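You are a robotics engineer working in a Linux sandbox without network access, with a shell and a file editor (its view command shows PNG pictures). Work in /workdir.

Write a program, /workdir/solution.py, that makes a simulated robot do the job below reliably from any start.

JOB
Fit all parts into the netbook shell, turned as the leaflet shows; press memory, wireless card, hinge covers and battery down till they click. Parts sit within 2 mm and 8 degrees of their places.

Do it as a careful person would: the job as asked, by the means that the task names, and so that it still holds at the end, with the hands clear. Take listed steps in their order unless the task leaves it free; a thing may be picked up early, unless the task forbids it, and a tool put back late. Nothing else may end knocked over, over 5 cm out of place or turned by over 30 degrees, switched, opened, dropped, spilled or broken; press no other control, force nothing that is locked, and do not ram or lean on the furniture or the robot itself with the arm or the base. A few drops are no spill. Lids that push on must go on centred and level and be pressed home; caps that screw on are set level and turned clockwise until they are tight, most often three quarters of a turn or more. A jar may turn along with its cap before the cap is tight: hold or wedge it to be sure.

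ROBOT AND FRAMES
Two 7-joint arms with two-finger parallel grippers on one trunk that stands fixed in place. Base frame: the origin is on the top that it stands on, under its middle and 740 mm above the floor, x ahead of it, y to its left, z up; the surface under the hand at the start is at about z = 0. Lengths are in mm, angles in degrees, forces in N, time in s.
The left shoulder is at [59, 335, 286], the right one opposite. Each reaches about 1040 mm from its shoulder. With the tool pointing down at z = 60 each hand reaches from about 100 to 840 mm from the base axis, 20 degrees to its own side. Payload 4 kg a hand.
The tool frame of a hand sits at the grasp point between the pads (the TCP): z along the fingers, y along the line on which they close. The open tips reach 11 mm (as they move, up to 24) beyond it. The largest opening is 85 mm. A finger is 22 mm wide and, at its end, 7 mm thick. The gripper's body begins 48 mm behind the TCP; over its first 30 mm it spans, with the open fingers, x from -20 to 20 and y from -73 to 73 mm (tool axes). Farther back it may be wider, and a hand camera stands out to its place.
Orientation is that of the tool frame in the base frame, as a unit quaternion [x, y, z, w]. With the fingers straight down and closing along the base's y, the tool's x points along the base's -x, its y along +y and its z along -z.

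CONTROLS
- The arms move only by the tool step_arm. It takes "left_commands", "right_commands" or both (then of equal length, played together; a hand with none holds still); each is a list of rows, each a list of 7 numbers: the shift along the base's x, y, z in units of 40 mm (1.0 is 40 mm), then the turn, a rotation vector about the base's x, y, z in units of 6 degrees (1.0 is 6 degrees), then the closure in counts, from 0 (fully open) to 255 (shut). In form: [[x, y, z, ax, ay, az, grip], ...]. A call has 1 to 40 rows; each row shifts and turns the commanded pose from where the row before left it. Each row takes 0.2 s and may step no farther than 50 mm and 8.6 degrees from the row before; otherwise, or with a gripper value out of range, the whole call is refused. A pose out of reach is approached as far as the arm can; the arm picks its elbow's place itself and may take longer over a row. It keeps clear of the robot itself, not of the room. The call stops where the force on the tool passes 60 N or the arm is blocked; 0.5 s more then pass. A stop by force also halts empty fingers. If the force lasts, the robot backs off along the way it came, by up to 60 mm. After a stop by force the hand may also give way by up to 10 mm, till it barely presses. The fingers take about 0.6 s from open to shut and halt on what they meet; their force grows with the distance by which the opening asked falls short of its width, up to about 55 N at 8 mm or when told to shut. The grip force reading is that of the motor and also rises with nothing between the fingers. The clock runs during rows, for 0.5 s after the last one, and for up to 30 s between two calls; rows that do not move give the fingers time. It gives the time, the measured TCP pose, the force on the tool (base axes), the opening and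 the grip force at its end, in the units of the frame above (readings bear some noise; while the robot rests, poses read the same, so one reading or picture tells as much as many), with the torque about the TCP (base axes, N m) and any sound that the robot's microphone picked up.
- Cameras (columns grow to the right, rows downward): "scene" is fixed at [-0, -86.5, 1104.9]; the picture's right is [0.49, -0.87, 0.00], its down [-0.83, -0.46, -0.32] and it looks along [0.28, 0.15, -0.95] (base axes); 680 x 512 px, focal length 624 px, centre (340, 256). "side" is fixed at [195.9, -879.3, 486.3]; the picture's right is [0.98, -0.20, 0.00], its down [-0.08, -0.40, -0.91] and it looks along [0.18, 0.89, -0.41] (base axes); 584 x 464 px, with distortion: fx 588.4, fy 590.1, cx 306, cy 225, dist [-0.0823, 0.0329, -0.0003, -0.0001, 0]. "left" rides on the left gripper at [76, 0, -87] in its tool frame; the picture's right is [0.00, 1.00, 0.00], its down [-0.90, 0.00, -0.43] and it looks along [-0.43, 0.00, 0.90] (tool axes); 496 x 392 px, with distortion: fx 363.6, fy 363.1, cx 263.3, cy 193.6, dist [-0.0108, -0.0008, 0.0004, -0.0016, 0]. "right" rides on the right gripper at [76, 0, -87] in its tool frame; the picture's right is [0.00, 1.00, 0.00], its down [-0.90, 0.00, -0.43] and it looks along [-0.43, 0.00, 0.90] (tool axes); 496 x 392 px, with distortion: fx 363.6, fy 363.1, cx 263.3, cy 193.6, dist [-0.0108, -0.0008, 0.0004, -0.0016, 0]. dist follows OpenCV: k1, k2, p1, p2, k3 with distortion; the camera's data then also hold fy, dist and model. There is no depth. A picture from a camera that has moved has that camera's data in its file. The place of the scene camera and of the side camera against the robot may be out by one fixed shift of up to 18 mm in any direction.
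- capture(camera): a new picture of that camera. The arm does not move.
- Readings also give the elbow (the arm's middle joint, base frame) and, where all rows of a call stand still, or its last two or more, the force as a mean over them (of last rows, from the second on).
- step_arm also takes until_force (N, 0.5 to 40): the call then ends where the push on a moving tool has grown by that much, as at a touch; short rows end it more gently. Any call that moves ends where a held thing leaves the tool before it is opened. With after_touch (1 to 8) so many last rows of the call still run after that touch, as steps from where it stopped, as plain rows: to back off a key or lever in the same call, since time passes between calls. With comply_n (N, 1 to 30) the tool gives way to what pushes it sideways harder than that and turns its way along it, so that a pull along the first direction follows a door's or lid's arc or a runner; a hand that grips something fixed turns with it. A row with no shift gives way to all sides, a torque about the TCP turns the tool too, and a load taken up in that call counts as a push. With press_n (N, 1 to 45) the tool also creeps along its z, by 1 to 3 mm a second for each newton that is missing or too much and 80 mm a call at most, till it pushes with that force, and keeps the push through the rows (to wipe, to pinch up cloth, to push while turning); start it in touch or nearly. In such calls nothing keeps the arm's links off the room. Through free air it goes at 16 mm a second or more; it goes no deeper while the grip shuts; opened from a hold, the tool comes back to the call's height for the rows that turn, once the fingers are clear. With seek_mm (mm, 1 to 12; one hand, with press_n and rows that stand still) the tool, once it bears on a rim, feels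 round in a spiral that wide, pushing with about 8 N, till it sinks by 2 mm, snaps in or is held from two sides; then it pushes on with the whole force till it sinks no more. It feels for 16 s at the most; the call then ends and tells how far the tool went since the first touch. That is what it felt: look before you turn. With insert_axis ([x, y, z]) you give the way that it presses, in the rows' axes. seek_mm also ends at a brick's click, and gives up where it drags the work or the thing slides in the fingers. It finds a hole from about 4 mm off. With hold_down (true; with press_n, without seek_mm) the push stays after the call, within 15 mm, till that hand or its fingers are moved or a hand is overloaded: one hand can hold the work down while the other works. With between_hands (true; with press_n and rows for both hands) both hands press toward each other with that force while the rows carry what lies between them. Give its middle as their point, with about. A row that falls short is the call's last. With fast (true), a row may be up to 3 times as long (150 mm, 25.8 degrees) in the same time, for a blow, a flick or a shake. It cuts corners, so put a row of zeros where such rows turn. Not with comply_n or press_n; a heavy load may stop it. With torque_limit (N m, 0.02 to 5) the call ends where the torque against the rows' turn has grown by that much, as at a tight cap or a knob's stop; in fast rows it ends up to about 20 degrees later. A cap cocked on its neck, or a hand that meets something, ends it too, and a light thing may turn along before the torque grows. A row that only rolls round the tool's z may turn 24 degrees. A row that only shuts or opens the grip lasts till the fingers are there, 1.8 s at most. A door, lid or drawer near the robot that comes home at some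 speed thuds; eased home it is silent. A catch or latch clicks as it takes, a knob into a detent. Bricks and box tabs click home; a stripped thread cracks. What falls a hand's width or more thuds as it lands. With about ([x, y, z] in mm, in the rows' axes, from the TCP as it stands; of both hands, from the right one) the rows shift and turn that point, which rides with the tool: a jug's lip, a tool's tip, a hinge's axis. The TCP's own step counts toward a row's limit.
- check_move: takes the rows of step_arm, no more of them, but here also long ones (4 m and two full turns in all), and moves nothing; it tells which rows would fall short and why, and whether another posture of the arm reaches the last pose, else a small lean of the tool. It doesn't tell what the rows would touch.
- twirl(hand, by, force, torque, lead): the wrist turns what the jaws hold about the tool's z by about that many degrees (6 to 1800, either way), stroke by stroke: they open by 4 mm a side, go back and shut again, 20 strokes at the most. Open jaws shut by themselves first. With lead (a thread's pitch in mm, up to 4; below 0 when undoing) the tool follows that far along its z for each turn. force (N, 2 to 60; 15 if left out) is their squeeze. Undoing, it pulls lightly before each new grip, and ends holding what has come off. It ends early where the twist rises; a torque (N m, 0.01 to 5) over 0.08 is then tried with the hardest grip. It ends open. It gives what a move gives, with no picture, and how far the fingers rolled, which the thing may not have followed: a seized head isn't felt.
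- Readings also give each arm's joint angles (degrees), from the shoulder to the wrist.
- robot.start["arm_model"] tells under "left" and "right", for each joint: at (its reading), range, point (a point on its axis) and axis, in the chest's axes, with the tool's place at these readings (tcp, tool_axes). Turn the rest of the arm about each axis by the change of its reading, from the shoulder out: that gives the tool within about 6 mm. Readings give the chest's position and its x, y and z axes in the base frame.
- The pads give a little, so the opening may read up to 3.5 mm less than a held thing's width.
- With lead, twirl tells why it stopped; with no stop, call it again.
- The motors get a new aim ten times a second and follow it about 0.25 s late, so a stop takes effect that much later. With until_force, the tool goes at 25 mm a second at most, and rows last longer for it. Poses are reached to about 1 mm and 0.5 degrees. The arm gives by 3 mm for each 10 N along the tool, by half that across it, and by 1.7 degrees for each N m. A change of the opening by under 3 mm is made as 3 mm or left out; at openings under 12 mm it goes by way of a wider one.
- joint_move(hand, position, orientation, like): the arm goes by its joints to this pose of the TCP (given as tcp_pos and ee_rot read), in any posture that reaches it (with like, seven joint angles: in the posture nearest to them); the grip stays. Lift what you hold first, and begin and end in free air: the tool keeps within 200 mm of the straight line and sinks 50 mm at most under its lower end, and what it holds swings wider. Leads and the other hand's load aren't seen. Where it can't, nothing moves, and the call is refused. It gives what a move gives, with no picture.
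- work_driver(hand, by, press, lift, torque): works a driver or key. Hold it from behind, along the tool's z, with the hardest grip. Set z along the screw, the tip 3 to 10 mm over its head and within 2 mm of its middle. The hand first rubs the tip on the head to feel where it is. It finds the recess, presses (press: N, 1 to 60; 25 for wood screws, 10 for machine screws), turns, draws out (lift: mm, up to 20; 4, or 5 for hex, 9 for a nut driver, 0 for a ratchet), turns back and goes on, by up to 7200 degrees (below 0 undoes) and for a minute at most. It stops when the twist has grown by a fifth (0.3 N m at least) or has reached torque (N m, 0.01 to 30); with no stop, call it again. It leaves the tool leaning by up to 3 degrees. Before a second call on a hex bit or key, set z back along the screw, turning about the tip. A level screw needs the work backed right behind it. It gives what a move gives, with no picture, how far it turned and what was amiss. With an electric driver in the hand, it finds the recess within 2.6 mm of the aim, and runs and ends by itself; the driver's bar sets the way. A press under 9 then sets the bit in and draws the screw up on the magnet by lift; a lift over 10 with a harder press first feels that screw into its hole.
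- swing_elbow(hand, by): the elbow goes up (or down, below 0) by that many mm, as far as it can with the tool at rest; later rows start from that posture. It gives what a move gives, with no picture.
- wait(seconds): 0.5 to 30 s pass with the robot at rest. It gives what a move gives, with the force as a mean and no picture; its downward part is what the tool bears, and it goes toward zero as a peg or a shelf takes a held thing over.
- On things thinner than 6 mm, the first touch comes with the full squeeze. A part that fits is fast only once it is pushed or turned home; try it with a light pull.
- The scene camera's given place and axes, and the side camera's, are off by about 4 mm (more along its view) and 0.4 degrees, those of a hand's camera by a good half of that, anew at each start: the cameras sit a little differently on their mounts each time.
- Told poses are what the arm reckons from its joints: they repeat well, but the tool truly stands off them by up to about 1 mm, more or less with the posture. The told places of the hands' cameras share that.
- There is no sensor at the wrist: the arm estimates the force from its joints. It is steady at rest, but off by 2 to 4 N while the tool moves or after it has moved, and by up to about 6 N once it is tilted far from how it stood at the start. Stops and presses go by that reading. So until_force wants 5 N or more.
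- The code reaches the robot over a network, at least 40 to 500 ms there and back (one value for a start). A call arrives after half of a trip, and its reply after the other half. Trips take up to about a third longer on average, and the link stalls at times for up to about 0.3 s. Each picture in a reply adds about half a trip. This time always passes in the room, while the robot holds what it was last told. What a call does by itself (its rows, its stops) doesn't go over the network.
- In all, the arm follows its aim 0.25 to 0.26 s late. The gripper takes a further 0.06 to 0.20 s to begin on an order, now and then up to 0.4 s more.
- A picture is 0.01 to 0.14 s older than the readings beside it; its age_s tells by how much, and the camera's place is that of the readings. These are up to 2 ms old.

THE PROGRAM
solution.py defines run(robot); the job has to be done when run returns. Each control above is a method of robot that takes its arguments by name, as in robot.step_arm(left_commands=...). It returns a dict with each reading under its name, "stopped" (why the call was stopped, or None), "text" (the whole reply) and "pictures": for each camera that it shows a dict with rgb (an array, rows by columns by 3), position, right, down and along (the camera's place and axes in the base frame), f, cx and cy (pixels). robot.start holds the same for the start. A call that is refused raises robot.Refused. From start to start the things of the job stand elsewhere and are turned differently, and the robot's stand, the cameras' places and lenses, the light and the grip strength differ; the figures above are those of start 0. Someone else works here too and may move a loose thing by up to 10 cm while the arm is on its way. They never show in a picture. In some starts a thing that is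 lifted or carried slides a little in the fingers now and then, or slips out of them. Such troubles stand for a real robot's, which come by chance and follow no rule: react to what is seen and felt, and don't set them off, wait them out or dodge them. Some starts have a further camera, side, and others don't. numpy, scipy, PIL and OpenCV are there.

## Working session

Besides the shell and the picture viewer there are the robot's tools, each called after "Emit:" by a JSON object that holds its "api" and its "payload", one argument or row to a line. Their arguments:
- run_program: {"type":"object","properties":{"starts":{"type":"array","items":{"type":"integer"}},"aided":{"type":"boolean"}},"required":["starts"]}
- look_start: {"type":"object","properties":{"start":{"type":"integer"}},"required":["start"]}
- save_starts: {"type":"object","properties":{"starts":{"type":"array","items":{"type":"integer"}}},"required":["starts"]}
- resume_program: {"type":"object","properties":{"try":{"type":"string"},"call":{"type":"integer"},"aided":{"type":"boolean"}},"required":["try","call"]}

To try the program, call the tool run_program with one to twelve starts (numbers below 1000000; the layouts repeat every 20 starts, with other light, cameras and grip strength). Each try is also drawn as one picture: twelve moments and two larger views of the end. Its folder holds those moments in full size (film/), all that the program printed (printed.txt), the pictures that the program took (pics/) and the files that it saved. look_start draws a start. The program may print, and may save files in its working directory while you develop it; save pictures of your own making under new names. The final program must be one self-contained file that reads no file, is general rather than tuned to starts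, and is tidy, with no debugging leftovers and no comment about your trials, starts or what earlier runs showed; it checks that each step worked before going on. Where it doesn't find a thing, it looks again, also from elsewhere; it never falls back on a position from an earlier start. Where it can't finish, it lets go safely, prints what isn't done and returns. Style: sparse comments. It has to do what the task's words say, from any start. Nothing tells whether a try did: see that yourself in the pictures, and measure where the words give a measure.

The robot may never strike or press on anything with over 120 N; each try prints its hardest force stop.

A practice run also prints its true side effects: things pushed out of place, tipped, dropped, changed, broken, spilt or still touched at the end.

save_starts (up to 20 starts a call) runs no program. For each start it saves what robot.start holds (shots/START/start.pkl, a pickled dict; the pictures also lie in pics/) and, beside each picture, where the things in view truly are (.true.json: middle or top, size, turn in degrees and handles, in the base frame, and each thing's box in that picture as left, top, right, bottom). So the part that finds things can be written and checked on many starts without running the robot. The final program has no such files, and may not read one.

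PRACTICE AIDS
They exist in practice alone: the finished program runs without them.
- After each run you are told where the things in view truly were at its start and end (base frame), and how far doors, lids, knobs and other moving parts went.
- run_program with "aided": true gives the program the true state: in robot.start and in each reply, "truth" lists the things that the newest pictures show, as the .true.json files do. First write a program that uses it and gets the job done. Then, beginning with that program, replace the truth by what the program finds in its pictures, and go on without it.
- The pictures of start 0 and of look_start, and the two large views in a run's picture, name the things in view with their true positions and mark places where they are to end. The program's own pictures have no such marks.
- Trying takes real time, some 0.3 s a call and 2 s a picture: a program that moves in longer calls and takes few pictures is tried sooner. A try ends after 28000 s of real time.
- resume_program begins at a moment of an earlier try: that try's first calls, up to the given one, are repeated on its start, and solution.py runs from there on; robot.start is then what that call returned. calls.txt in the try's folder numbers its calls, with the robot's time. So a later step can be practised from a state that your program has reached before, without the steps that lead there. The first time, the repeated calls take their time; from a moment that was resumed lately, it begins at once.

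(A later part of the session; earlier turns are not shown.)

```bash
cd /workdir && cat src/a_base.py src/b_stuff.py src/c_models.py
```

```text
"""Fits the parts into the netbook shell, in the leaflet's order, guided by the hand cameras."""
import collections
import functools
import itertools
import math

import cv2
import numpy as np
from scipy import ndimage
from scipy.optimize import least_squares
from scipy.spatial import ConvexHull
from scipy.spatial.transform import Rotation


# ---------------------------------------------------------------- frames (mm, degrees)

UP = np.array([0.0, 0.0, 1.0])
DOWN = np.diag([-1.0, 1.0, -1.0])


def norm(v):
    return float(np.linalg.norm(v))


def unit(v):
    v = np.asarray(v, float)
    return v / np.maximum(np.linalg.norm(v, axis=-1, keepdims=True), 1e-12)


def turn(vector):
    return cv2.Rodrigues(np.radians(np.asarray(vector, float)))[0]


def turn_of(R):
    return Rotation.from_matrix(R).as_rotvec(degrees=True)


def rz(angle):
    return turn([0, 0, angle])


def frame(R=None, p=(0, 0, 0)):
    T = np.eye(4)
    if R is not None:
        T[:3, :3] = R
    T[:3, 3] = p
    return T


def flat(x, y, z=0.0, yaw=0.0):
    return frame(rz(yaw), (x, y, z))


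def inv(T):
    return frame(T[:3, :3].T, -T[:3, :3].T @ T[:3, 3])


def apply(T, points):
    return np.asarray(points, float) @ T[:3, :3].T + T[:3, 3]


def shifted(T, d):
    return frame(T[:3, :3], T[:3, 3] + d)


def raised(T, height):
    return shifted(T, UP * height)


def nudged(T, twist):
    """T after a small shift and turn that are given in its own axes."""
    return T @ frame(turn(twist[3:]), twist[:3])


def twist_between(A, B):
    D = inv(A) @ B
    return np.r_[D[:3, 3], turn_of(D[:3, :3])]


def yaw_of(T):
    return math.degrees(math.atan2(T[1, 0] - T[0, 1], T[0, 0] + T[1, 1]))


def tilt_of(T):
    return math.degrees(math.acos(np.clip(T[2, 2], -1, 1)))


def wrap(angle, period=360.0):
    return (angle + period / 2) % period - period / 2


def turn_onto(a, b):
    """The least turn that takes direction a to direction b."""
    axis = np.cross(a, b)
    if norm(axis) < 1e-9 and np.dot(a, b) < 0:
        return turn(180 * unit(np.cross(a, np.roll(a, 1) + [0.1, 0.2, 0.3])))
    return turn(unit(axis) * math.degrees(math.atan2(norm(axis), np.dot(a, b))))


# ---------------------------------------------------------------- shapes made of convex solids

class Solid:
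    def __init__(self, points, stuff, mark=False):
        self.points = np.asarray(points, float)
        self.stuff = stuff
        self.mark = mark

    def moved(self, T):
        return Solid(apply(T, self.points), self.stuff, self.mark)


def oblong(x, y, w, d):
    return np.array([[x + i * w / 2, y + j * d / 2] for i, j in ((-1, -1), (1, -1), (1, 1), (-1, 1))])


def circle(x, y, diameter, n=16):
    a = 2 * np.pi * (np.arange(n) + 0.5) / n
    r = diameter / 2 / math.cos(math.pi / n) ** 0.7
    return np.c_[x + r * np.cos(a), y + r * np.sin(a)]


def stack(stuff, *levels):
    return Solid(np.vstack([np.c_[outline, np.full(len(outline), z)] for outline, z in levels]), stuff)


def prism(stuff, outline, z0, z1):
    return stack(stuff, (outline, z0), (outline, z1))


def box(stuff, x, y, w, d, z0, z1):
    return prism(stuff, oblong(x, y, w, d), z0, z1)


def mark(stuff, outline, z, layer=1):
    """Something printed on a top face."""
    return Solid(prism(stuff, outline, z - 0.3, z + 0.03 * layer).points, stuff, True)


def scatter(solid, hull, spacing):
    """Evenly spread points on a solid's faces, as rows of place, normal, area and stuff."""
    a, b, c = solid.points[hull.simplices].transpose(1, 0, 2)
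    ends = np.cumsum(np.linalg.norm(np.cross(b - a, c - a), axis=1) / 2)
    k = np.arange(math.ceil(ends[-1] / spacing ** 2)) + 0.5
    at = k * ends[-1] / len(k)
    f = np.searchsorted(ends, at)
    begins = np.r_[0, ends[:-1]]
    u, v = np.sqrt((at - begins[f]) / (ends[f] - begins[f]))[:, None], (k * 0.618034 % 1)[:, None]
    rows = np.c_[a[f] + u * (b[f] + v * (c[f] - b[f]) - a[f]), hull.equations[f, :3],
                 np.tile([ends[-1] / len(k), STUFFS.index(solid.stuff)], (len(k), 1))]
    return rows


class Model:
    """A rigid thing: its planes for ray casting, and points along its edges and on its faces."""

    def __init__(self, solids, spacing=2.0):
        self.solids = solids
        self.corners = np.vstack([s.points for s in solids])
        self.low, self.high = self.corners.min(0), self.corners.max(0)
        self.stuffs = np.array([STUFFS.index(s.stuff) for s in solids])
        self.middles = np.array([(s.points.min(0) + s.points.max(0)) / 2 for s in solids])
        self.radii = np.array([np.linalg.norm(s.points - m, axis=1).max() for s, m in zip(solids, self.middles)])
        self.planes, edges, faces, first = [], [], [], 0
        for solid in solids:
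            hull = ConvexHull(solid.points)
            planes = hull.equations
            self.planes.append(planes[np.unique(planes.round(4), axis=0, return_index=True)[1]])
            faces.append(scatter(solid, hull, spacing))
            for f, others in enumerate(hull.neighbors):
                for g in others[others > f]:
                    a, b = np.intersect1d(hull.simplices[f], hull.simplices[g])
                    facing = planes[f, :3] @ planes[g, :3]
                    on_top = min(a, b) >= len(solid.points) // 2
                    if facing < 0.9995 and (on_top or not solid.mark):
                        n = max(1, round(norm(solid.points[a] - solid.points[b]) / spacing))
                        edges += [np.r_[first + a, first + b, (k + 0.5) / n, planes[f, :3], planes[g, :3]]
                                  for k in range(n)]
            first += len(solid.points)
        edges = np.array(edges)
        self.ends, self.share = edges[:, :2].astype(int), edges[:, 2:3]
        self.sides = edges[:, 3:].reshape(-1, 2, 3)
        a, b = self.corners[self.ends[:, 0]], self.corners[self.ends[:, 1]]
        self.edge_points, self.edge_ways = a + self.share * (b - a), unit(b - a)
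        owners = np.repeat(np.arange(len(solids)), [len(s.points) for s in solids])[self.ends[::8, 0]]
        self.wires = [np.vstack([s.points, self.edge_points[::8][owners == k]]) for k, s in enumerate(solids)]
        self.skin, self.normals, self.areas, self.skin_stuffs = self.bare_faces(np.vstack(faces))
        self.cloud = np.vstack([self.corners, self.edge_points, self.skin])
        self.middle, self.size = (self.low + self.high) / 2, self.high - self.low
        self.radius = norm(self.size) / 2

    def bare_faces(self, faces):
        outside = faces[:, :3] + 0.01 * faces[:, 3:6]
        bare = np.ones(len(faces), bool)
        for planes in self.planes:
            bare &= (outside @ planes[:, :3].T + planes[:, 3]).max(1) > 0
        return faces[bare, :3], faces[bare, 3:6], faces[bare, 6], faces[bare, 7].astype(int)

    def seen_from_above(self, T):
        return np.vstack([self.corners, self.edge_points, self.skin[self.normals @ T[2, :3] > 0.2]])

    def cast(self, origin, rays):
        """Per ray: the distance to the first solid, its stuff (-1: none) and its normal there."""
        depth = np.full(len(rays), np.inf)
        stuff = np.full(len(rays), -1)
        normal = np.zeros((len(rays), 3))
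        to = self.middles - origin
        near = (to ** 2).sum(1) - (rays @ to.T) ** 2 <= self.radii ** 2 + 1e-6
        for k in np.flatnonzero(near.any(0)):
            i = np.flatnonzero(near[:, k])
            planes = self.planes[k]
            slope = rays[i] @ planes[:, :3].T
            slope[np.abs(slope) < 1e-9] = 1e-9
            t = -(planes[:, :3] @ origin + planes[:, 3]) / slope
            enter = np.where(slope < 0, t, -np.inf)
            face, t_in = enter.argmax(1), enter.max(1)
            hit = (t_in < np.where(slope > 0, t, np.inf).min(1)) & (t_in > 0) & (t_in < depth[i])
            i = i[hit]
            depth[i], stuff[i], normal[i] = t_in[hit], self.stuffs[k], planes[face[hit], :3]
        return depth, stuff, normal

# ---------------------------------------------------------------- what the things look like

# Per stuff: its colour, how much darker and brighter light and shade make it, and how much its saturation varies.
LOOKS = {
    'black': ((61, 60, 58), 0.25, 1.4, 0.03), 'white': ((208, 207, 199), 0.55, 1.2, 0.01),
    'grey': ((104, 103, 101), 0.45, 1.15, 0.03), 'metal': ((186, 185, 183), 0.33, 1.4, 0.05),
    'green': ((55, 102, 66), 0.5, 1.25, 0.13), 'gold': ((212, 183, 95), 0.6, 1.2, 0.11),
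    'red': ((168, 58, 50), 0.35, 1.2, 0.25), 'purple': ((122, 70, 142), 0.35, 1.2, 0.15),
    'yellow': ((212, 176, 54), 0.4, 1.15, 0.19), 'orange': ((216, 132, 54), 0.5, 1.15, 0.19),
    'copper': ((135, 74, 40), 0.35, 1.7, 0.17), 'blue': ((70, 98, 160), 0.5, 1.2, 0.1),
    'mat': ((75, 112, 142), 0.5, 1.25, 0.04), 'wood': ((184, 162, 122), 0.42, 1.25, 0.04),
    'hole': ((46, 45, 43), 0.2, 1.7, 0.05), 'label': ((215, 214, 207), 0.55, 1.2, 0.01),
    'print': ((131, 130, 128), 0.4, 1.7, 0.01),
}
STUFFS = list(LOOKS)
COLOURS = np.array([look[0] for look in LOOKS.values()], float)
TONE_LOW, TONE_STEP, TONE_BINS = np.array([2.6, -1.0, -1.5]), np.array([0.1, 0.02, 0.02]), (32, 128, 128)


def tone_of(rgb):
    """Brightness, redness and blueness, all as logarithms."""
    r, g, b = np.moveaxis(np.log(rgb + 10), -1, 0)
    return np.stack([(r + g + b) / 3, r - g, b - g], -1)


def tone_code(rgb):
    bins = ((tone_of(rgb) - TONE_LOW) / TONE_STEP).astype(np.int32)
    return np.ravel_multi_index(np.moveaxis(bins, -1, 0), TONE_BINS, mode='clip').astype(np.int32)


def likeness_of(colour, darkest, brightest, spread):
    """Per tone code, from 0 to 1: how much it looks like this stuff."""
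    light, red, blue = np.ix_(*[low + step * (np.arange(n) + 0.5) for low, step, n in zip(TONE_LOW, TONE_STEP, TONE_BINS)])
    low, usual, high = tone_of(np.outer([darkest, 1, brightest], colour))[:, 0]
    shaded = tone_of((np.exp(light[..., None]) - 10) / (np.exp(usual) - 10) * colour)
    red, blue, hue = red - shaded[..., 1], blue - shaded[..., 2], np.arctan2(shaded[..., 2], shaded[..., 1])
    grain = 0.02 + 1.3 / np.exp(light)
    far = (((light - np.clip(light, low, high)) / 0.1) ** 2
           + ((red * np.cos(hue) + blue * np.sin(hue)) / (grain + spread)) ** 2
           + ((blue * np.cos(hue) - red * np.sin(hue)) / (grain + 0.3 * spread)) ** 2)
    return (1 / (1 + (far / 6) ** 2)).astype(np.float32).ravel()


LIKENESS = np.array([likeness_of(*look) for look in LOOKS.values()])

FLOOR = 3.0
MAT_THICKNESS = 8.0


def rounded(w, d, r):
    arcs = [np.radians(90 * k + np.linspace(0, 90, 5)) for k in range(4)]
    return np.vstack([c + r * np.c_[np.cos(a), np.sin(a)]
                      for c, a in zip(np.roll(oblong(0, 0, w - 2 * r, d - 2 * r), 2, 0), arcs)])


def ring(stuff, inner, outer, z0, z1):
    return [prism(stuff, np.array([inner[k - 1], outer[k - 1], outer[k], inner[k]]), z0, z1) for k in range(len(inner))]


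def wall(stuff, a, b, z0, z1):
    """A 2 mm wall to the right of the line from a to b, bevelled toward that line."""
    a, b = np.array(a, float), np.array(b, float)
    out = unit([b[1] - a[1], a[0] - b[0]])
    foot, top = (np.array([a + t * out, a + 2 * out, b + 2 * out, b + t * out]) for t in (0, 1.85))
    return stack(stuff, (foot, z0), (foot, z1 - 1.1), (top, z1))


def pocket(x, y, w, d):
    corners = oblong(x, y, w + 0.75, d + 0.75)
    ways = unit(corners - np.roll(corners, 1, 0))
    return [wall('grey', corners[k - 1] - 2 * ways[k], corners[k] + 2 * ways[k], FLOOR, FLOOR + 3.5) for k in range(4)]


def socket(x, y, w, d, arm):
    w, d = w / 2 + 0.38, d / 2 + 0.38
    lines = np.array([[[w, -d - 2], [w, d + 2]], [[w + 2, d], [w - arm, d]], [[w - arm, -d], [w + 2, -d]]])
    return [wall('black', *(side * line + [x, y]), 2, 6.5) for side in (-1, 1) for line in lines]


def peg(stuff, x, y, z0, z1):
    return stack(stuff, (circle(x, y, 3.7, 10), z0), (circle(x, y, 3.7, 10), z1 - 2.4), (circle(x, y, 0.8, 10), z1))


def holes(places, z, diameter, collar=0):
    return ([mark('gold', circle(x, y, collar), z) for x, y in places if collar]
            + [mark('hole', circle(x, y, diameter, 12), z, 2) for x, y in places])


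def shell_solids():
    """x runs to the right in the leaflet, y to the back, z up from the mat."""
    inner = rounded(260, 178, 6)
    solids = [prism('white', inner, 0, FLOOR)] + ring('white', inner, rounded(266.3, 184.3, 9.15), 0, 10)
    for place in ((0, 63, 186, 44), (52, 9, 45, 45), (55, -64, 54, 39), (-50, -72, 36, 24),
                  (-114, -71, 20, 28), (114, -71, 20, 28), (117, 20, 18, 14)):
        solids += pocket(*place)
    solids += [peg('grey', x, -64, FLOOR, 13) for x in (19, 91)]
    solids += [peg('grey', x, y, FLOOR, 11) for x in (-114, 114) for y in (50, 74)]
    for x, y in ((87, -15), (87, -33), (-37, 26), (9, -10), (-115, 26)):
        solids += [peg('grey', x, y, FLOOR, 12), prism('grey', circle(x, y, 9), FLOOR, 5.5)]
    return solids + [prism('grey', circle(x, y, 7.1), FLOOR, 5.5) for x, y in ((117, -24), (-115, -44), (-33, -44))]


def board_solids():
    holder = circle(-32, -24, 25.1)
    return ([box('green', 0, 0, 140, 86, 0, 2), box('label', -22, 17, 24, 24, 2, 3.2),
             box('metal', -62, -4, 16, 26, 2, 14), box('metal', -62, -25, 16, 17, 2, 15),
             box('black', 24, -24, 50.2, 16.2, 2, 4), box('black', 46, 22, 22.1, 16.1, 2, 4),
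             box('black', 18, 12, 12, 12, 2, 2.5), prism('metal', circle(-32, -24, 19.4, 20), 2, 3.3),
             peg('hole', -45, 17, 2, 11.5), peg('hole', 1, 17, 2, 11.5)]
            + [wall('black', holder[k - 1], holder[k], 2, 5) for k in range(len(holder))]
            + socket(24, -24, 67.7, 30, 16.2) + socket(46, 22, 30, 27, 5.4)
            + holes([(-62, 34), (16, 34), (62, -2)], 2, 4.5, 9.3))


def inlet_solids():
    ends = [frame(np.array([[0, 0, s], [s, 0, 0], [0, 1, 0]])) for s in (-1, 1)]
    return [box('purple', 0, 0, 18, 14, 0, 15)] + [mark('black', circle(0, 10.3, 5, 12), 9).moved(T) for T in ends]


def tapered(stuff, w, d, z0, z1, z2, inset):
    return stack(stuff, (oblong(0, 0, w, d), z0), (oblong(0, 0, w, d), z1), (oblong(0, 0, w - 2 * inset, d - 2 * inset), z2))


def tip_reach(width):
    """How far the finger tips reach beyond the TCP at this opening."""
    return math.sqrt(57.5 ** 2 - (width / 2 - 5.5) ** 2) - 33


def pad_solids(width):
    tip, a = tip_reach(width), np.radians(np.linspace(0, 90, 5))
    side = np.vstack([[11, tip - 37.4], np.c_[6.3 + 4.7 * np.cos(a), tip - 4.7 + 4.7 * np.sin(a)]])
    side = np.vstack([side, side * [-1, 1]])
    return [Solid([[x, s * (width / 2 + y), z] for x, z in side for y in span], stuff)
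            for s in (-1, 1) for stuff, span in (('black', (0.1, 1.6)), ('grey', (1.6, 6.7)))]


@functools.lru_cache(maxsize=None)
def fingers(width):
    """A hull of both fingers at this opening (whole mm), in the tool's frame."""
    tip = tip_reach(width)
    levels = ((22, 7, tip), (22, 7, tip - 13), (28, 30, tip - 49), (40, 34, tip - 75))
    return Model([stack('black', *[(oblong(0, s * (width + thick) / 2, wide, thick), z) for wide, thick, z in pair])
                  for s in (-1, 1) for pair in zip(levels, levels[1:])], 9)


WRIST = Model([box('black', 0, 0, 44, 160, -80, -42), prism('black', circle(0, 0, 92, 12), -260, -66),
               prism('black', circle(0, 0, 130, 12), -360, -260), box('black', 66, 0, 72, 96, -125, -69),
               box('black', -54, 0, 28, 60, -118, -72), box('black', 57, 0, 56, 96, -185, -145)], 14)


class Grip:
    """A pair of opposite faces: their middle, the axis between them, and their extent (across, along the axis, up)."""

    def __init__(self, middle, axis, size, cost=0.0):
        self.middle, self.axis, self.size, self.cost = np.array(middle, float), np.array(axis, float), size, cost


def grip_x(x, y, w, d, z0, z1, cost=0.0):
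    return Grip((x, y, (z0 + z1) / 2), (1, 0, 0), (d, w, z1 - z0), cost)


def grip_y(x, y, w, d, z0, z1, cost=0.0):
    return Grip((x, y, (z0 + z1) / 2), (0, 1, 0), (w, d, z1 - z0), cost)


def grips_box(x, y, w, d, z0, z1, cost=0.0):
    return [grip_x(x, y, w, d, z0, z1, cost), grip_y(x, y, w, d, z0, z1, cost)]


def grips_block(w, d, h):
    return grips_box(0, 0, w, d, 0, h) + [Grip((0, 0, h / 2), (0, 0, 1), (w, h, d))]


def grips_round(diameter, h):
    return ([Grip((0, 0, h / 2), rz(a)[:, 0], (2, diameter, h)) for a in range(0, 180, 15)]
            + [Grip((0, 0, h / 2), UP, (0.7 * diameter, h, 0.7 * diameter))])


class Kind:
    """A sort of thing. turns: in how many turns about z it is alike (0: in all); flips: alike upside down;
    rests: which of its directions may point up besides z."""

    def __init__(self, name, solids, grips=(), turns=1, flips=False, rests=(), clicks=False, spacing=1.6):
        self.name, self.model, self.grips = name, Model(solids, spacing), grips
        self.turns, self.flips, self.rests, self.clicks = turns, flips, unit([UP, *rests]), clicks
        self.flip = frame(turn([180, 0, 0]), 2 * self.model.middle)

    def alike(self):
        """The moves after which it looks the same."""
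        moves = [flat(0, 0, 0, 360 * k / (self.turns or 24)) for k in range(self.turns or 24)]
        return moves + [T @ self.flip for T in moves if self.flips]

    def apart(self, A, B):
        """How far its corners lie apart in two poses."""
        corners = np.array(list(itertools.product(*zip(self.model.low, self.model.high))))
        return min(np.linalg.norm(apply(A @ T, corners) - apply(B, corners), axis=1).max() for T in self.alike())

    def resting(self, up):
        """If this direction of it points up: on which of its rests it comes to lie, and through what angle it falls."""
        ups = np.array([rz(360 * k / (self.turns or 24)) @ up for k in range(self.turns or 24)])
        if self.flips:
            ups[:, 2] = np.abs(ups[:, 2])
        nearness = (ups @ self.rests.T).max(0)
        return self.rests[nearness.argmax()], math.degrees(math.acos(min(1.0, nearness.max())))


ANY_FACE = ((1, 0, 0), (0, 1, 0), (0, 0, -1))

SHELL = Kind('shell', shell_solids(), spacing=2.2)
SPEAKER = Kind('speaker', [box('black', 0, 0, 20, 28, 0, 15), mark('metal', circle(0, 0, 16, 20), 15),
                           mark('black', circle(0, 0, 13, 20), 15, 2)], grips_block(20, 28, 15), 2, rests=ANY_FACE)
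READER = Kind('card reader', [box('yellow', 0, 0, 36, 24, 0, 10.7), mark('black', oblong(0, 0, 27, 3), 10.7)],
              grips_block(36, 24, 10.7), 2, rests=ANY_FACE)
DRIVE = Kind('flash drive', [box('metal', 0, 0, 54, 39, 0, 10), mark('label', oblong(0, 0, 42, 30), 10),
                             mark('orange', oblong(0, 10.5, 42, 9), 10, 2)], grips_box(0, 0, 54, 39, 0, 10), spacing=2)
PORT = Kind('port board', [box('green', 0, 0, 44, 34, 0, 1.8), box('metal', 13, 0, 16, 28, 1.8, 12)]
            + holes([(-15, -9), (-15, 9)], 1.8, 5.2, 9.3), grips_box(13, 0, 16, 28, 1.8, 12))
INLET = Kind('charging inlet', inlet_solids(), grips_block(18, 14, 15), 2, rests=ANY_FACE, spacing=1.2)
BUFFER = Kind('drive buffer', [prism('red', circle(0, 0, 11, 20), 0, 13)] + holes([(0, 0)], 13, 4.4),
              grips_round(11, 13), 0, flips=True, rests=[(1, 0, 0)], spacing=1.2)
BOARD = Kind('main board', board_solids(), [grip_y(-3, -24, 18, 34.8, 2, 6.5), grip_y(51, -24, 18, 34.8, 2, 6.5, 4),
                                            grip_x(46, 22, 34.8, 31.8, 2, 6.5, 4), grip_x(-62, -4, 16, 26, 2, 14, 4)],
             spacing=2.2)
COIN = Kind('coin cell', [prism('metal', circle(0, 0, 24, 24), 0, 5)], grips_round(24, 5), 0, flips=True)
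WIRELESS = Kind('wireless card', [box('red', 0, 0, 30, 27, 0, 1.6), mark('gold', oblong(0, -11.7, 26, 3.6), 1.6),
                                  box('metal', 0, 2, 20, 15, 1.6, 3.9)], grips_box(0, 0, 30, 27, 0, 3.6), clicks=True)
MEMORY = Kind('memory module', [box('blue', 0, 0, 67.6, 30, 0, 1.7), mark('gold', oblong(0, -13, 62, 3.6), 1.7)]
              + [box('black', x, 3, 11, 13, 1.7, 3.6) for x in (-24, -8, 8, 24)], [grip_y(0, 0, 67.6, 30, -1.2, 3.6)],
              clicks=True)
FAN = Kind('fan', [box('black', 0, 0, 45, 45, 0, 10.6), mark('hole', circle(0, 0, 40.6, 24), 10.6),
                   mark('black', circle(0, 0, 17), 10.6, 2), mark('metal', circle(0, 0, 13.6), 10.6, 3)],
           grips_box(0, 0, 45, 45, 0, 10.6), 4, spacing=2)
SINK = Kind('heat sink', [box('copper', 0, 0, 34.4, 34, 0, 12), box('copper', 0, 0, 58, 12, 0, 1.6)]
            + holes([(-23, 0), (23, 0)], 1.6, 5), grips_box(0, 0, 34.4, 34, 0, 12), 2)
HINGE = Kind('hinge', [box('metal', 0, 0, 24, 36, 0, 2), tapered('metal', 14, 10, 2, 15, 18, 2)]
             + holes([(0, -12), (0, 12)], 2, 5.2), grips_box(0, 0, 14, 10, 2, 15), 2,
             rests=[(0.91, 0, -0.41), (0, 0.72, -0.7)], spacing=1.4)
COVER = Kind('hinge cover', [box('black', 0, 0, 19, 15, 0, 18)], grips_block(19, 15, 18), 2, rests=ANY_FACE, clicks=True,
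             spacing=1.2)
BATTERY = Kind('battery', [box('black', 0, 0, 186, 44, 0, 19), mark('label', oblong(0, 0, 90.4, 30.4), 19),
                           mark('print', oblong(28, 0, 24, 16), 19, 2)],
               [grip_y(x, 0, 30, 44, 0, 19, abs(x) / 10) for x in (0, 25, -25, 50, -50)], clicks=True, spacing=2.5)
STRIP = Kind('foam strip', [box('grey', 0, 0, 60, 8, 0, 7)], turns=2)
PAD = Kind('foam pad', [box('grey', 0, 0, 20, 24, 0, 7)], turns=2)
MAT = Kind('mat', [box('mat', 0, 0, 700, 310, 0, MAT_THICKNESS)], turns=2, spacing=3)
LEAFLET = Model([stack('label', (oblong(0, 1, 423, 2), 0), (oblong(0, 138, 423, 2), 275))], 6)
```

```bash
cd /workdir && cat src/d_view.py src/f_bench.py; sed -n 200,210p src/c_models.py
```

```text
# ---------------------------------------------------------------- pictures, and fitting a model's edges to them

MOUNT = frame(turn([0, -25.51, 0]) @ rz(90), (75.75, 0, -86.9))


class View:
    """A hand camera's picture, with the pose of its tool and the opening of its fingers."""

    def __init__(self, picture, side, mount, width, gain):
        self.side = side
        self.rgb = np.ascontiguousarray(picture['rgb'][..., :3])
        self.f = np.array([picture['f'], picture.get('fy', picture['f'])], float)
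        self.c = np.array([picture['cx'], picture['cy']], float)
        self.dist = [float(k) for k in picture.get('dist', [0] * 5)]
        axes = np.array([picture['right'], picture['down'], picture['along']], float).T
        self.tool = frame(Rotation.from_matrix(axes).as_matrix(), picture['position']) @ inv(MOUNT)
        self.width = width
        self.size = np.array(self.rgb.shape[1::-1])
        self.adjust(mount, gain)
        self.open = np.pad(~self.silhouette(fingers(round(width)), self.tool, 8)[1:-1, 1:-1], 1)

    def adjust(self, mount, gain):
        self.camera = self.tool @ mount
        self.image = cv2.GaussianBlur((self.rgb * gain).astype(np.float32), (0, 0), 0.6)
        glaring = (self.rgb.max(-1) > 248) & (self.rgb.min(-1) > 215)
        self.code = tone_code(np.where(glaring[..., None], COLOURS[STUFFS.index('label')], self.image))

    def columns_and_rows(self, x, y, z):
        z = np.maximum(z, 0.5 * (np.abs(x) + np.abs(y)) + 1e-3)
        x, y = x / z, y / z
        k1, k2, p1, p2, k3 = self.dist
        r = np.minimum(x * x + y * y, 1.5)
        k = 1 + r * (k1 + r * (k2 + r * k3)) + 2 * (p1 * y + p2 * x)
        return (x * k + p2 * r) * float(self.f[0]) + float(self.c[0]), (y * k + p1 * r) * float(self.f[1]) + float(self.c[1])

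    def pixels(self, q):
        """Where points that are given in the camera's frame appear."""
        return np.stack(self.columns_and_rows(*np.moveaxis(q, -1, 0)), -1)

    def project(self, points):
        return self.pixels(apply(inv(self.camera), points))

    def inside(self, uv, margin=3):
        return ((uv >= margin) & (uv <= self.size - 1 - margin)).all(-1)

    def index(self, x, y, z):
        """The numbers of the pixels in which points of the camera's frame appear; those outside fall on the border."""
        (u, v), (columns, rows) = self.columns_and_rows(x, y, z), self.size.tolist()
        return (v + 0.5).clip(0, rows - 1).astype(np.int32) * columns + (u + 0.5).clip(0, columns - 1).astype(np.int32)

    def find(self, points):
        return self.index(*np.moveaxis(apply(inv(self.camera), points), -1, 0))

    def pick(self, layer, points):
        """The values of a layer of this picture where points appear, and whether they do appear."""
        at = self.find(points)
        return layer.reshape(-1, *layer.shape[2:])[at], self.open.take(at)

    def shows(self, point, radius):
        ring = point + np.c_[circle(0, 0, 2 * radius, 8), np.zeros(8)]
        return self.open.take(self.find(np.vstack([ring, point]))).mean()

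    def account(self, things):
        """Notes for each pixel how well the table and these things account for its colour."""
        self.known = np.maximum(*(LIKENESS[STUFFS.index(stuff)][self.code] for stuff in ('wood', 'mat')))
        for thing in (thing for thing in things if thing.kind is not MAT):
            mask = self.silhouette(thing.kind.model, thing.pose, 2)
            like = LIKENESS[np.ix_(np.unique(thing.kind.model.stuffs), self.code[mask])].max(0)
            self.known[mask] = np.maximum(self.known[mask], like)
        self.known = cv2.erode(cv2.medianBlur(self.known, 3), disc(1))

    def news(self, stuffs, at):
        """How much better these stuffs would account for these pixels."""
        return LIKENESS.take(stuffs * LIKENESS.shape[1] + self.code.take(at)) - self.known.take(at)

    def silhouette(self, model, T, grow=0):
        mask = np.zeros(self.rgb.shape[:2], np.uint8)
        corners = (self.project(apply(T, np.vstack(model.wires))) * 8).round().astype(np.int32)
        for outline in np.split(corners, np.cumsum([len(wire) for wire in model.wires])[:-1]):
            cv2.fillConvexPoly(mask, cv2.convexHull(outline), 1, shift=3)
        return cv2.dilate(mask, disc(grow)) > 0


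def disc(radius):
    return cv2.getStructuringElement(cv2.MORPH_ELLIPSE, (2 * radius + 1,) * 2)


def sample(image, uv):
    uv = uv.astype(np.float32)
    return cv2.remap(image, uv[..., 0], uv[..., 1], cv2.INTER_LINEAR, borderMode=cv2.BORDER_REPLICATE)


class Outline:
    """The edges of a model that a view should show, and how strongly the picture has an edge across each."""

    STEP = 0.5

    def __init__(self, view, model, T, reach, screens=(), most=500):
        self.view, self.model = view, model
        to_camera = inv(view.camera) @ T
        eye = inv(to_camera)[:3, 3]
        rays = model.edge_points - eye
        q = apply(to_camera, model.edge_points)
        front = (np.einsum('nsk,nk->ns', model.sides, rays) < 0).any(1)
        i = np.flatnonzero(front & view.inside(view.pixels(q)) & (q[:, 2] > 30))
        i = i[np.linalg.norm(np.cross(unit(rays[i]), model.edge_ways[i]), axis=1) > 0.3]
        far = np.linalg.norm(rays[i], axis=1)
        across = unit(np.cross(rays[i], model.edge_ways[i])) * (far / view.f[0])[:, None]
        d, stuff, normal = model.cast(eye, unit(np.vstack([rays[i] - 0.3 * across, rays[i] + 0.3 * across])))
        d, stuff, normal = d.reshape(2, -1), stuff.reshape(2, -1), normal.reshape(2, -1, 3)
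        crease = (stuff[0] == stuff[1]) & (stuff[0] >= 0) & ((normal[0] * normal[1]).sum(1) < 0.8)
        keep = (np.abs(d - far).min(0) < 1.2) & (d.min(0) > far - 1.5) & ((stuff[0] != stuff[1]) | crease)
        for other, place, berth in screens:
            A = inv(place) @ T
            for side in (-2.0, 2.0):
                k = np.flatnonzero(keep)
                aside = unit(rays[i[k]] + side * across[k]) @ A[:3, :3].T
                keep[k] = other.cast(apply(A, eye), aside)[0] > far[k] + berth
        k = np.flatnonzero(keep)
        if len(k) > most:
            k = k[np.linspace(0, len(k) - 1, most).astype(int)]
        self.index, self.stuff, self.crease = i[k], stuff[:, k], crease[k]
        self.points = model.edge_points[self.index]
        self.uv = view.pixels(q[self.index])
        ahead = view.pixels(apply(to_camera, self.points + 0.5 * model.edge_ways[self.index]))
        along = unit(ahead - self.uv)
        self.normal = np.c_[-along[:, 1], along[:, 0]]
        beside = view.pixels(apply(to_camera, self.points + across[k])) - self.uv
        self.normal *= np.sign((beside * self.normal).sum(1))[:, None]
        self.offsets = np.arange(-reach - 1, reach + 1.01, self.STEP)
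        if len(k):
            self.measure(along)

    def measure(self, along):
        s = np.r_[self.offsets[0] - self.STEP, self.offsets, self.offsets[-1] + self.STEP]
        line = self.uv[:, None] + s[None, :, None] * self.normal[:, None]
        colour = sum(sample(self.view.image, line + t * along[:, None]) for t in (-1.2, 0, 1.2)) / 3
        slope = (colour[:, 2:] - colour[:, :-2]) / (2 * self.STEP)
        self.slope = np.linalg.norm(slope, axis=2) / math.sqrt(3)
        known = ~np.isin(self.stuff, [-1, STUFFS.index('metal'), STUFFS.index('hole')]).any(0) & ~self.crease
        expected = unit(COLOURS[self.stuff[1]] - COLOURS[self.stuff[0]])
        signed = np.maximum(np.einsum('nsk,nk->ns', slope, expected), 0) / math.sqrt(3)
        self.slope[known] = signed[known]
        g = self.slope
        peak = (g[:, 1:-1] > g[:, :-2]) & (g[:, 1:-1] >= g[:, 2:]) & (g[:, 1:-1] > 1.2)
        bend = np.minimum(g[:, :-2] - 2 * g[:, 1:-1] + g[:, 2:], -1e-6)
        self.spots = self.offsets[1:-1] + np.clip((g[:, :-2] - g[:, 2:]) / (2 * bend), -0.5, 0.5) * self.STEP
        self.strength = peak * g[:, 1:-1] ** 2 / (g[:, 1:-1] ** 2 + 7.0 ** 2)

    def match(self, T, spread):
        """Per edge point: how far off the best picture edge lies (px), its weight, and its change with a twist."""
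        to_camera = inv(self.view.camera) @ T
        q = apply(to_camera, self.points)
        now = ((self.view.pixels(q) - self.uv) * self.normal).sum(1)
        off = self.spots - now[:, None]
        merit = self.strength / (1 + (off / spread) ** 2) ** 2
        best = merit.argmax(1)
        rows = np.arange(len(best))
        n = self.normal * self.view.f / q[:, 2:]
        g = np.c_[n, -(n * q[:, :2]).sum(1) / q[:, 2]] @ to_camera[:3, :3]
        weight = merit[rows, best] * np.where(self.crease, 0.5, 1.0)
        return off[rows, best], weight, np.c_[g, np.radians(np.cross(self.points, g))]


class Fit:
    def __init__(self, pose, info, score, count):
        self.pose, self.info, self.score, self.count = pose, info, score, count


def fit_edges(model, T, views, spreads=(4, 2, 1), slack=(5, 5, 5, 10, 10, 10), screens=None, prior=None):
    """Refines pose T. slack is how far (mm, degrees; the model's axes) the pose is expected to lie from prior."""
    prior = T if prior is None else prior
    stiffness = np.diag(1 / np.square(slack)) if np.ndim(slack) == 1 else slack
    info, score, count = np.zeros((6, 6)), 0.0, 0
    for spread in spreads:
        outlines = [Outline(v, model, T, round(2 * spread + 1), screens(v) if screens else ()) for v in views]
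        outlines = [o for o in outlines if len(o.points)]
        if not outlines:
            return Fit(T, np.zeros((6, 6)), 0.0, 0)
        for width in spread * np.array([1.5, 1.2, 1.0, 0.8, 0.7]):
            info, pull = np.zeros((6, 6)), np.zeros(6)
            for outline in outlines:
                off, weight, J = outline.match(T, width)
                weight = weight * min(1.0, 120 / len(weight)) / max(width, 1.0) ** 2
                info += J.T @ (J * weight[:, None])
                pull += J.T @ (off * weight)
            T = nudged(T, np.linalg.solve(info + stiffness, pull + stiffness @ twist_between(T, prior)))
        weights = np.concatenate([o.match(T, 1.2)[1] for o in outlines])
        worth = np.concatenate([np.where(o.crease, 0.5, 1.0) for o in outlines])
        score, count = weights.sum() / worth.sum(), len(weights)
    return Fit(T, info, score, count)


def stiffness_in(T, point, slack):
    """For a thing at T in some frame: the stiffness that lets point (in that frame) stray by slack along its axes."""
    R, c = T[:3, :3], apply(inv(T), point)
    A = np.block([[R, R @ np.radians(np.cross(np.eye(3), c)).T], [np.zeros((3, 3)), R]])
    return A.T @ np.diag(1 / np.square(slack)) @ A

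# ---------------------------------------------------------------- what stands on the bench

UNSEEN = 285.0


class Thing:
    def __init__(self, kind, pose):
        self.kind, self.pose = kind, pose
        self.seat = None

    @property
    def middle(self):
        return apply(self.pose, self.kind.model.middle)

    def cloud(self):
        return apply(self.pose, self.kind.model.seen_from_above(self.pose))


class Seat:
    """A part's place: on which thing, where in its frame, and how high the walls or pegs round it stand."""

    def __init__(self, kind, on, x, y, z, rim):
        self.kind, self.on, self.place, self.rim = kind, on, flat(x, y, z), rim
        self.thing = None
        self.done = False

    def poses(self):
        return [self.on.thing.pose @ self.place @ T for T in self.kind.alike()]

    def nearest(self, T):
        """The pose in this seat that is turned most like T."""
        best = max(self.poses(), key=lambda S: np.trace(S[:3, :3].T @ T[:3, :3]))
        return best if self.kind.turns else best @ flat(0, 0, 0, yaw_of(inv(best) @ T))


def leaflet_seats(shell):
    """The places in the order in which the leaflet fills them."""
    board = Seat(BOARD, shell, -53, -8, 5.5, 6.5)
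    hinges = [Seat(HINGE, shell, x, 62, FLOOR, 8) for x in (-114, 114)]
    return [Seat(SPEAKER, shell, -114, -71, FLOOR, 3.5), Seat(SPEAKER, shell, 114, -71, FLOOR, 3.5),
            Seat(READER, shell, -50, -72, FLOOR, 3.5), Seat(DRIVE, shell, 55, -64, FLOOR, 3.5),
            Seat(PORT, shell, 102, -24, 5.5, 6.5), Seat(INLET, shell, 117, 20, FLOOR, 3.5),
            Seat(BUFFER, shell, 19, -64, FLOOR, 10), Seat(BUFFER, shell, 91, -64, FLOOR, 10),
            board,
            Seat(COIN, board, -32, -24, 3.3, 1.7), Seat(WIRELESS, board, 46, 22, 4, 2.5), Seat(MEMORY, board, 24, -24, 4, 2.5),
            Seat(FAN, shell, 52, 9, FLOOR, 3.5), Seat(SINK, board, -22, 17, 3.2, 8.3),
            *hinges, *[Seat(COVER, hinge, 0, 0, 2, 15.5) for hinge in hinges],
            Seat(BATTERY, shell, 0, 63, FLOOR, 3.5)]


class Bench:
    """The known things, and a map of how high anything else may stand."""

    CELL = 5.0
    CORNER = np.array([-500.0, -1200.0])
    SHAPE = (360, 480)

    def __init__(self, posts):
        self.things = []
        self.mistaken = []
        self.table = 0.0
        self.rng = np.random.default_rng(0)
        self.grid = self.CORNER + self.CELL * (np.moveaxis(np.indices(self.SHAPE), 0, -1) + 0.5)
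        self.posts = np.zeros(self.SHAPE)
        for middle, radius, height in posts:
            self.posts[np.linalg.norm(self.grid - middle[:2], axis=-1) < radius] = height
        self.barred = self.posts
        self.hull = np.maximum(self.posts, UNSEEN)

    def place_wall(self, shell):
        """Keeps the arms away from whatever stands behind the leaflet."""
        behind = (self.grid - shell[:2, 3]) @ shell[:2, 1] * np.sign(shell[:2, 1] @ shell[:2, 3]) - 345
        self.barred = np.maximum(self.posts, np.where(behind > 0, UNSEEN + 12 * behind, 0))
        self.hull = np.maximum(self.barred, UNSEEN)

    def loose(self):
        return [thing for thing in self.things if thing.kind.grips and not thing.seat]

    def cells(self, points):
        ij = np.clip((points[..., :2] - self.CORNER) // self.CELL, 0, np.array(self.SHAPE) - 1).astype(int)
        return ij[..., 0], ij[..., 1]

    def screens(self, kind, pose, itself=None, below=()):
        """What may hide a thing's edges, each with the distance behind an edge within which it spoils that edge."""
        def listed(view):
            found, eye = own_fingers(view), view.camera[:3, 3]
            for other in self.things:
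                a, b = apply(pose, kind.model.middle) - eye, other.middle - eye
                if (other is not itself and other.kind is not MAT
                        and norm(unit(a) - unit(b)) < kind.model.radius / norm(a) + other.kind.model.radius / norm(b)):
                    found.append((other.kind.model, other.pose, -0.5 if other in below or other.kind is SHELL else 2.0))
            return found
        return listed

    def ground(self):
        """The height of the table or the mat in each cell."""
        heights = np.full(self.SHAPE, self.table)
        for mat in (thing.pose for thing in self.things if thing.kind is MAT):
            heights[(np.abs((self.grid - mat[:2, 3]) @ mat[:2, :2]) < MAT.model.high[:2]).all(-1)] += MAT_THICKNESS
        return heights

    def heights(self, without=None):
        heights = np.maximum(self.hull, self.table)
        for thing in self.things:
            if thing is not without:
                points = thing.cloud()
                np.maximum.at(heights, self.cells(points), points[:, 2])
        return ndimage.grey_dilation(heights, 3)

    def headroom(self, heights, poses, points):
        """Per pose: how far these points of the hand stay above everything."""
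        poses = np.array(poses)
        p = points @ poses[:, :3, :3].transpose(0, 2, 1) + poses[:, None, :3, 3]
        return (p[..., 2] - heights[self.cells(p)]).min(1)

    def cloud(self, middle, reach, without=None):
        """Points on everything near middle, the table included."""
        steps = np.arange(-reach, reach, 3.0)
        ground = np.stack(np.meshgrid(middle[0] + steps, middle[1] + steps, [0.0]), -1).reshape(-1, 3)
        ground[:, 2] = np.maximum(self.hull[self.cells(ground)], self.table)
        points = np.vstack([ground] + [t.cloud() for t in self.things if t is not without
                                       and norm(t.middle - middle) < 1.5 * reach + t.kind.model.radius])
        return points[(np.abs(points[:, :2] - middle[:2]) < reach).all(1)]
PAD = Kind('foam pad', [box('grey', 0, 0, 20, 24, 0, 7)], turns=2)
MAT = Kind('mat', [box('mat', 0, 0, 700, 310, 0, MAT_THICKNESS)], turns=2, spacing=3)
LEAFLET = Model([stack('label', (oblong(0, 1, 423, 2), 0), (oblong(0, 138, 423, 2), 275))], 6)
```

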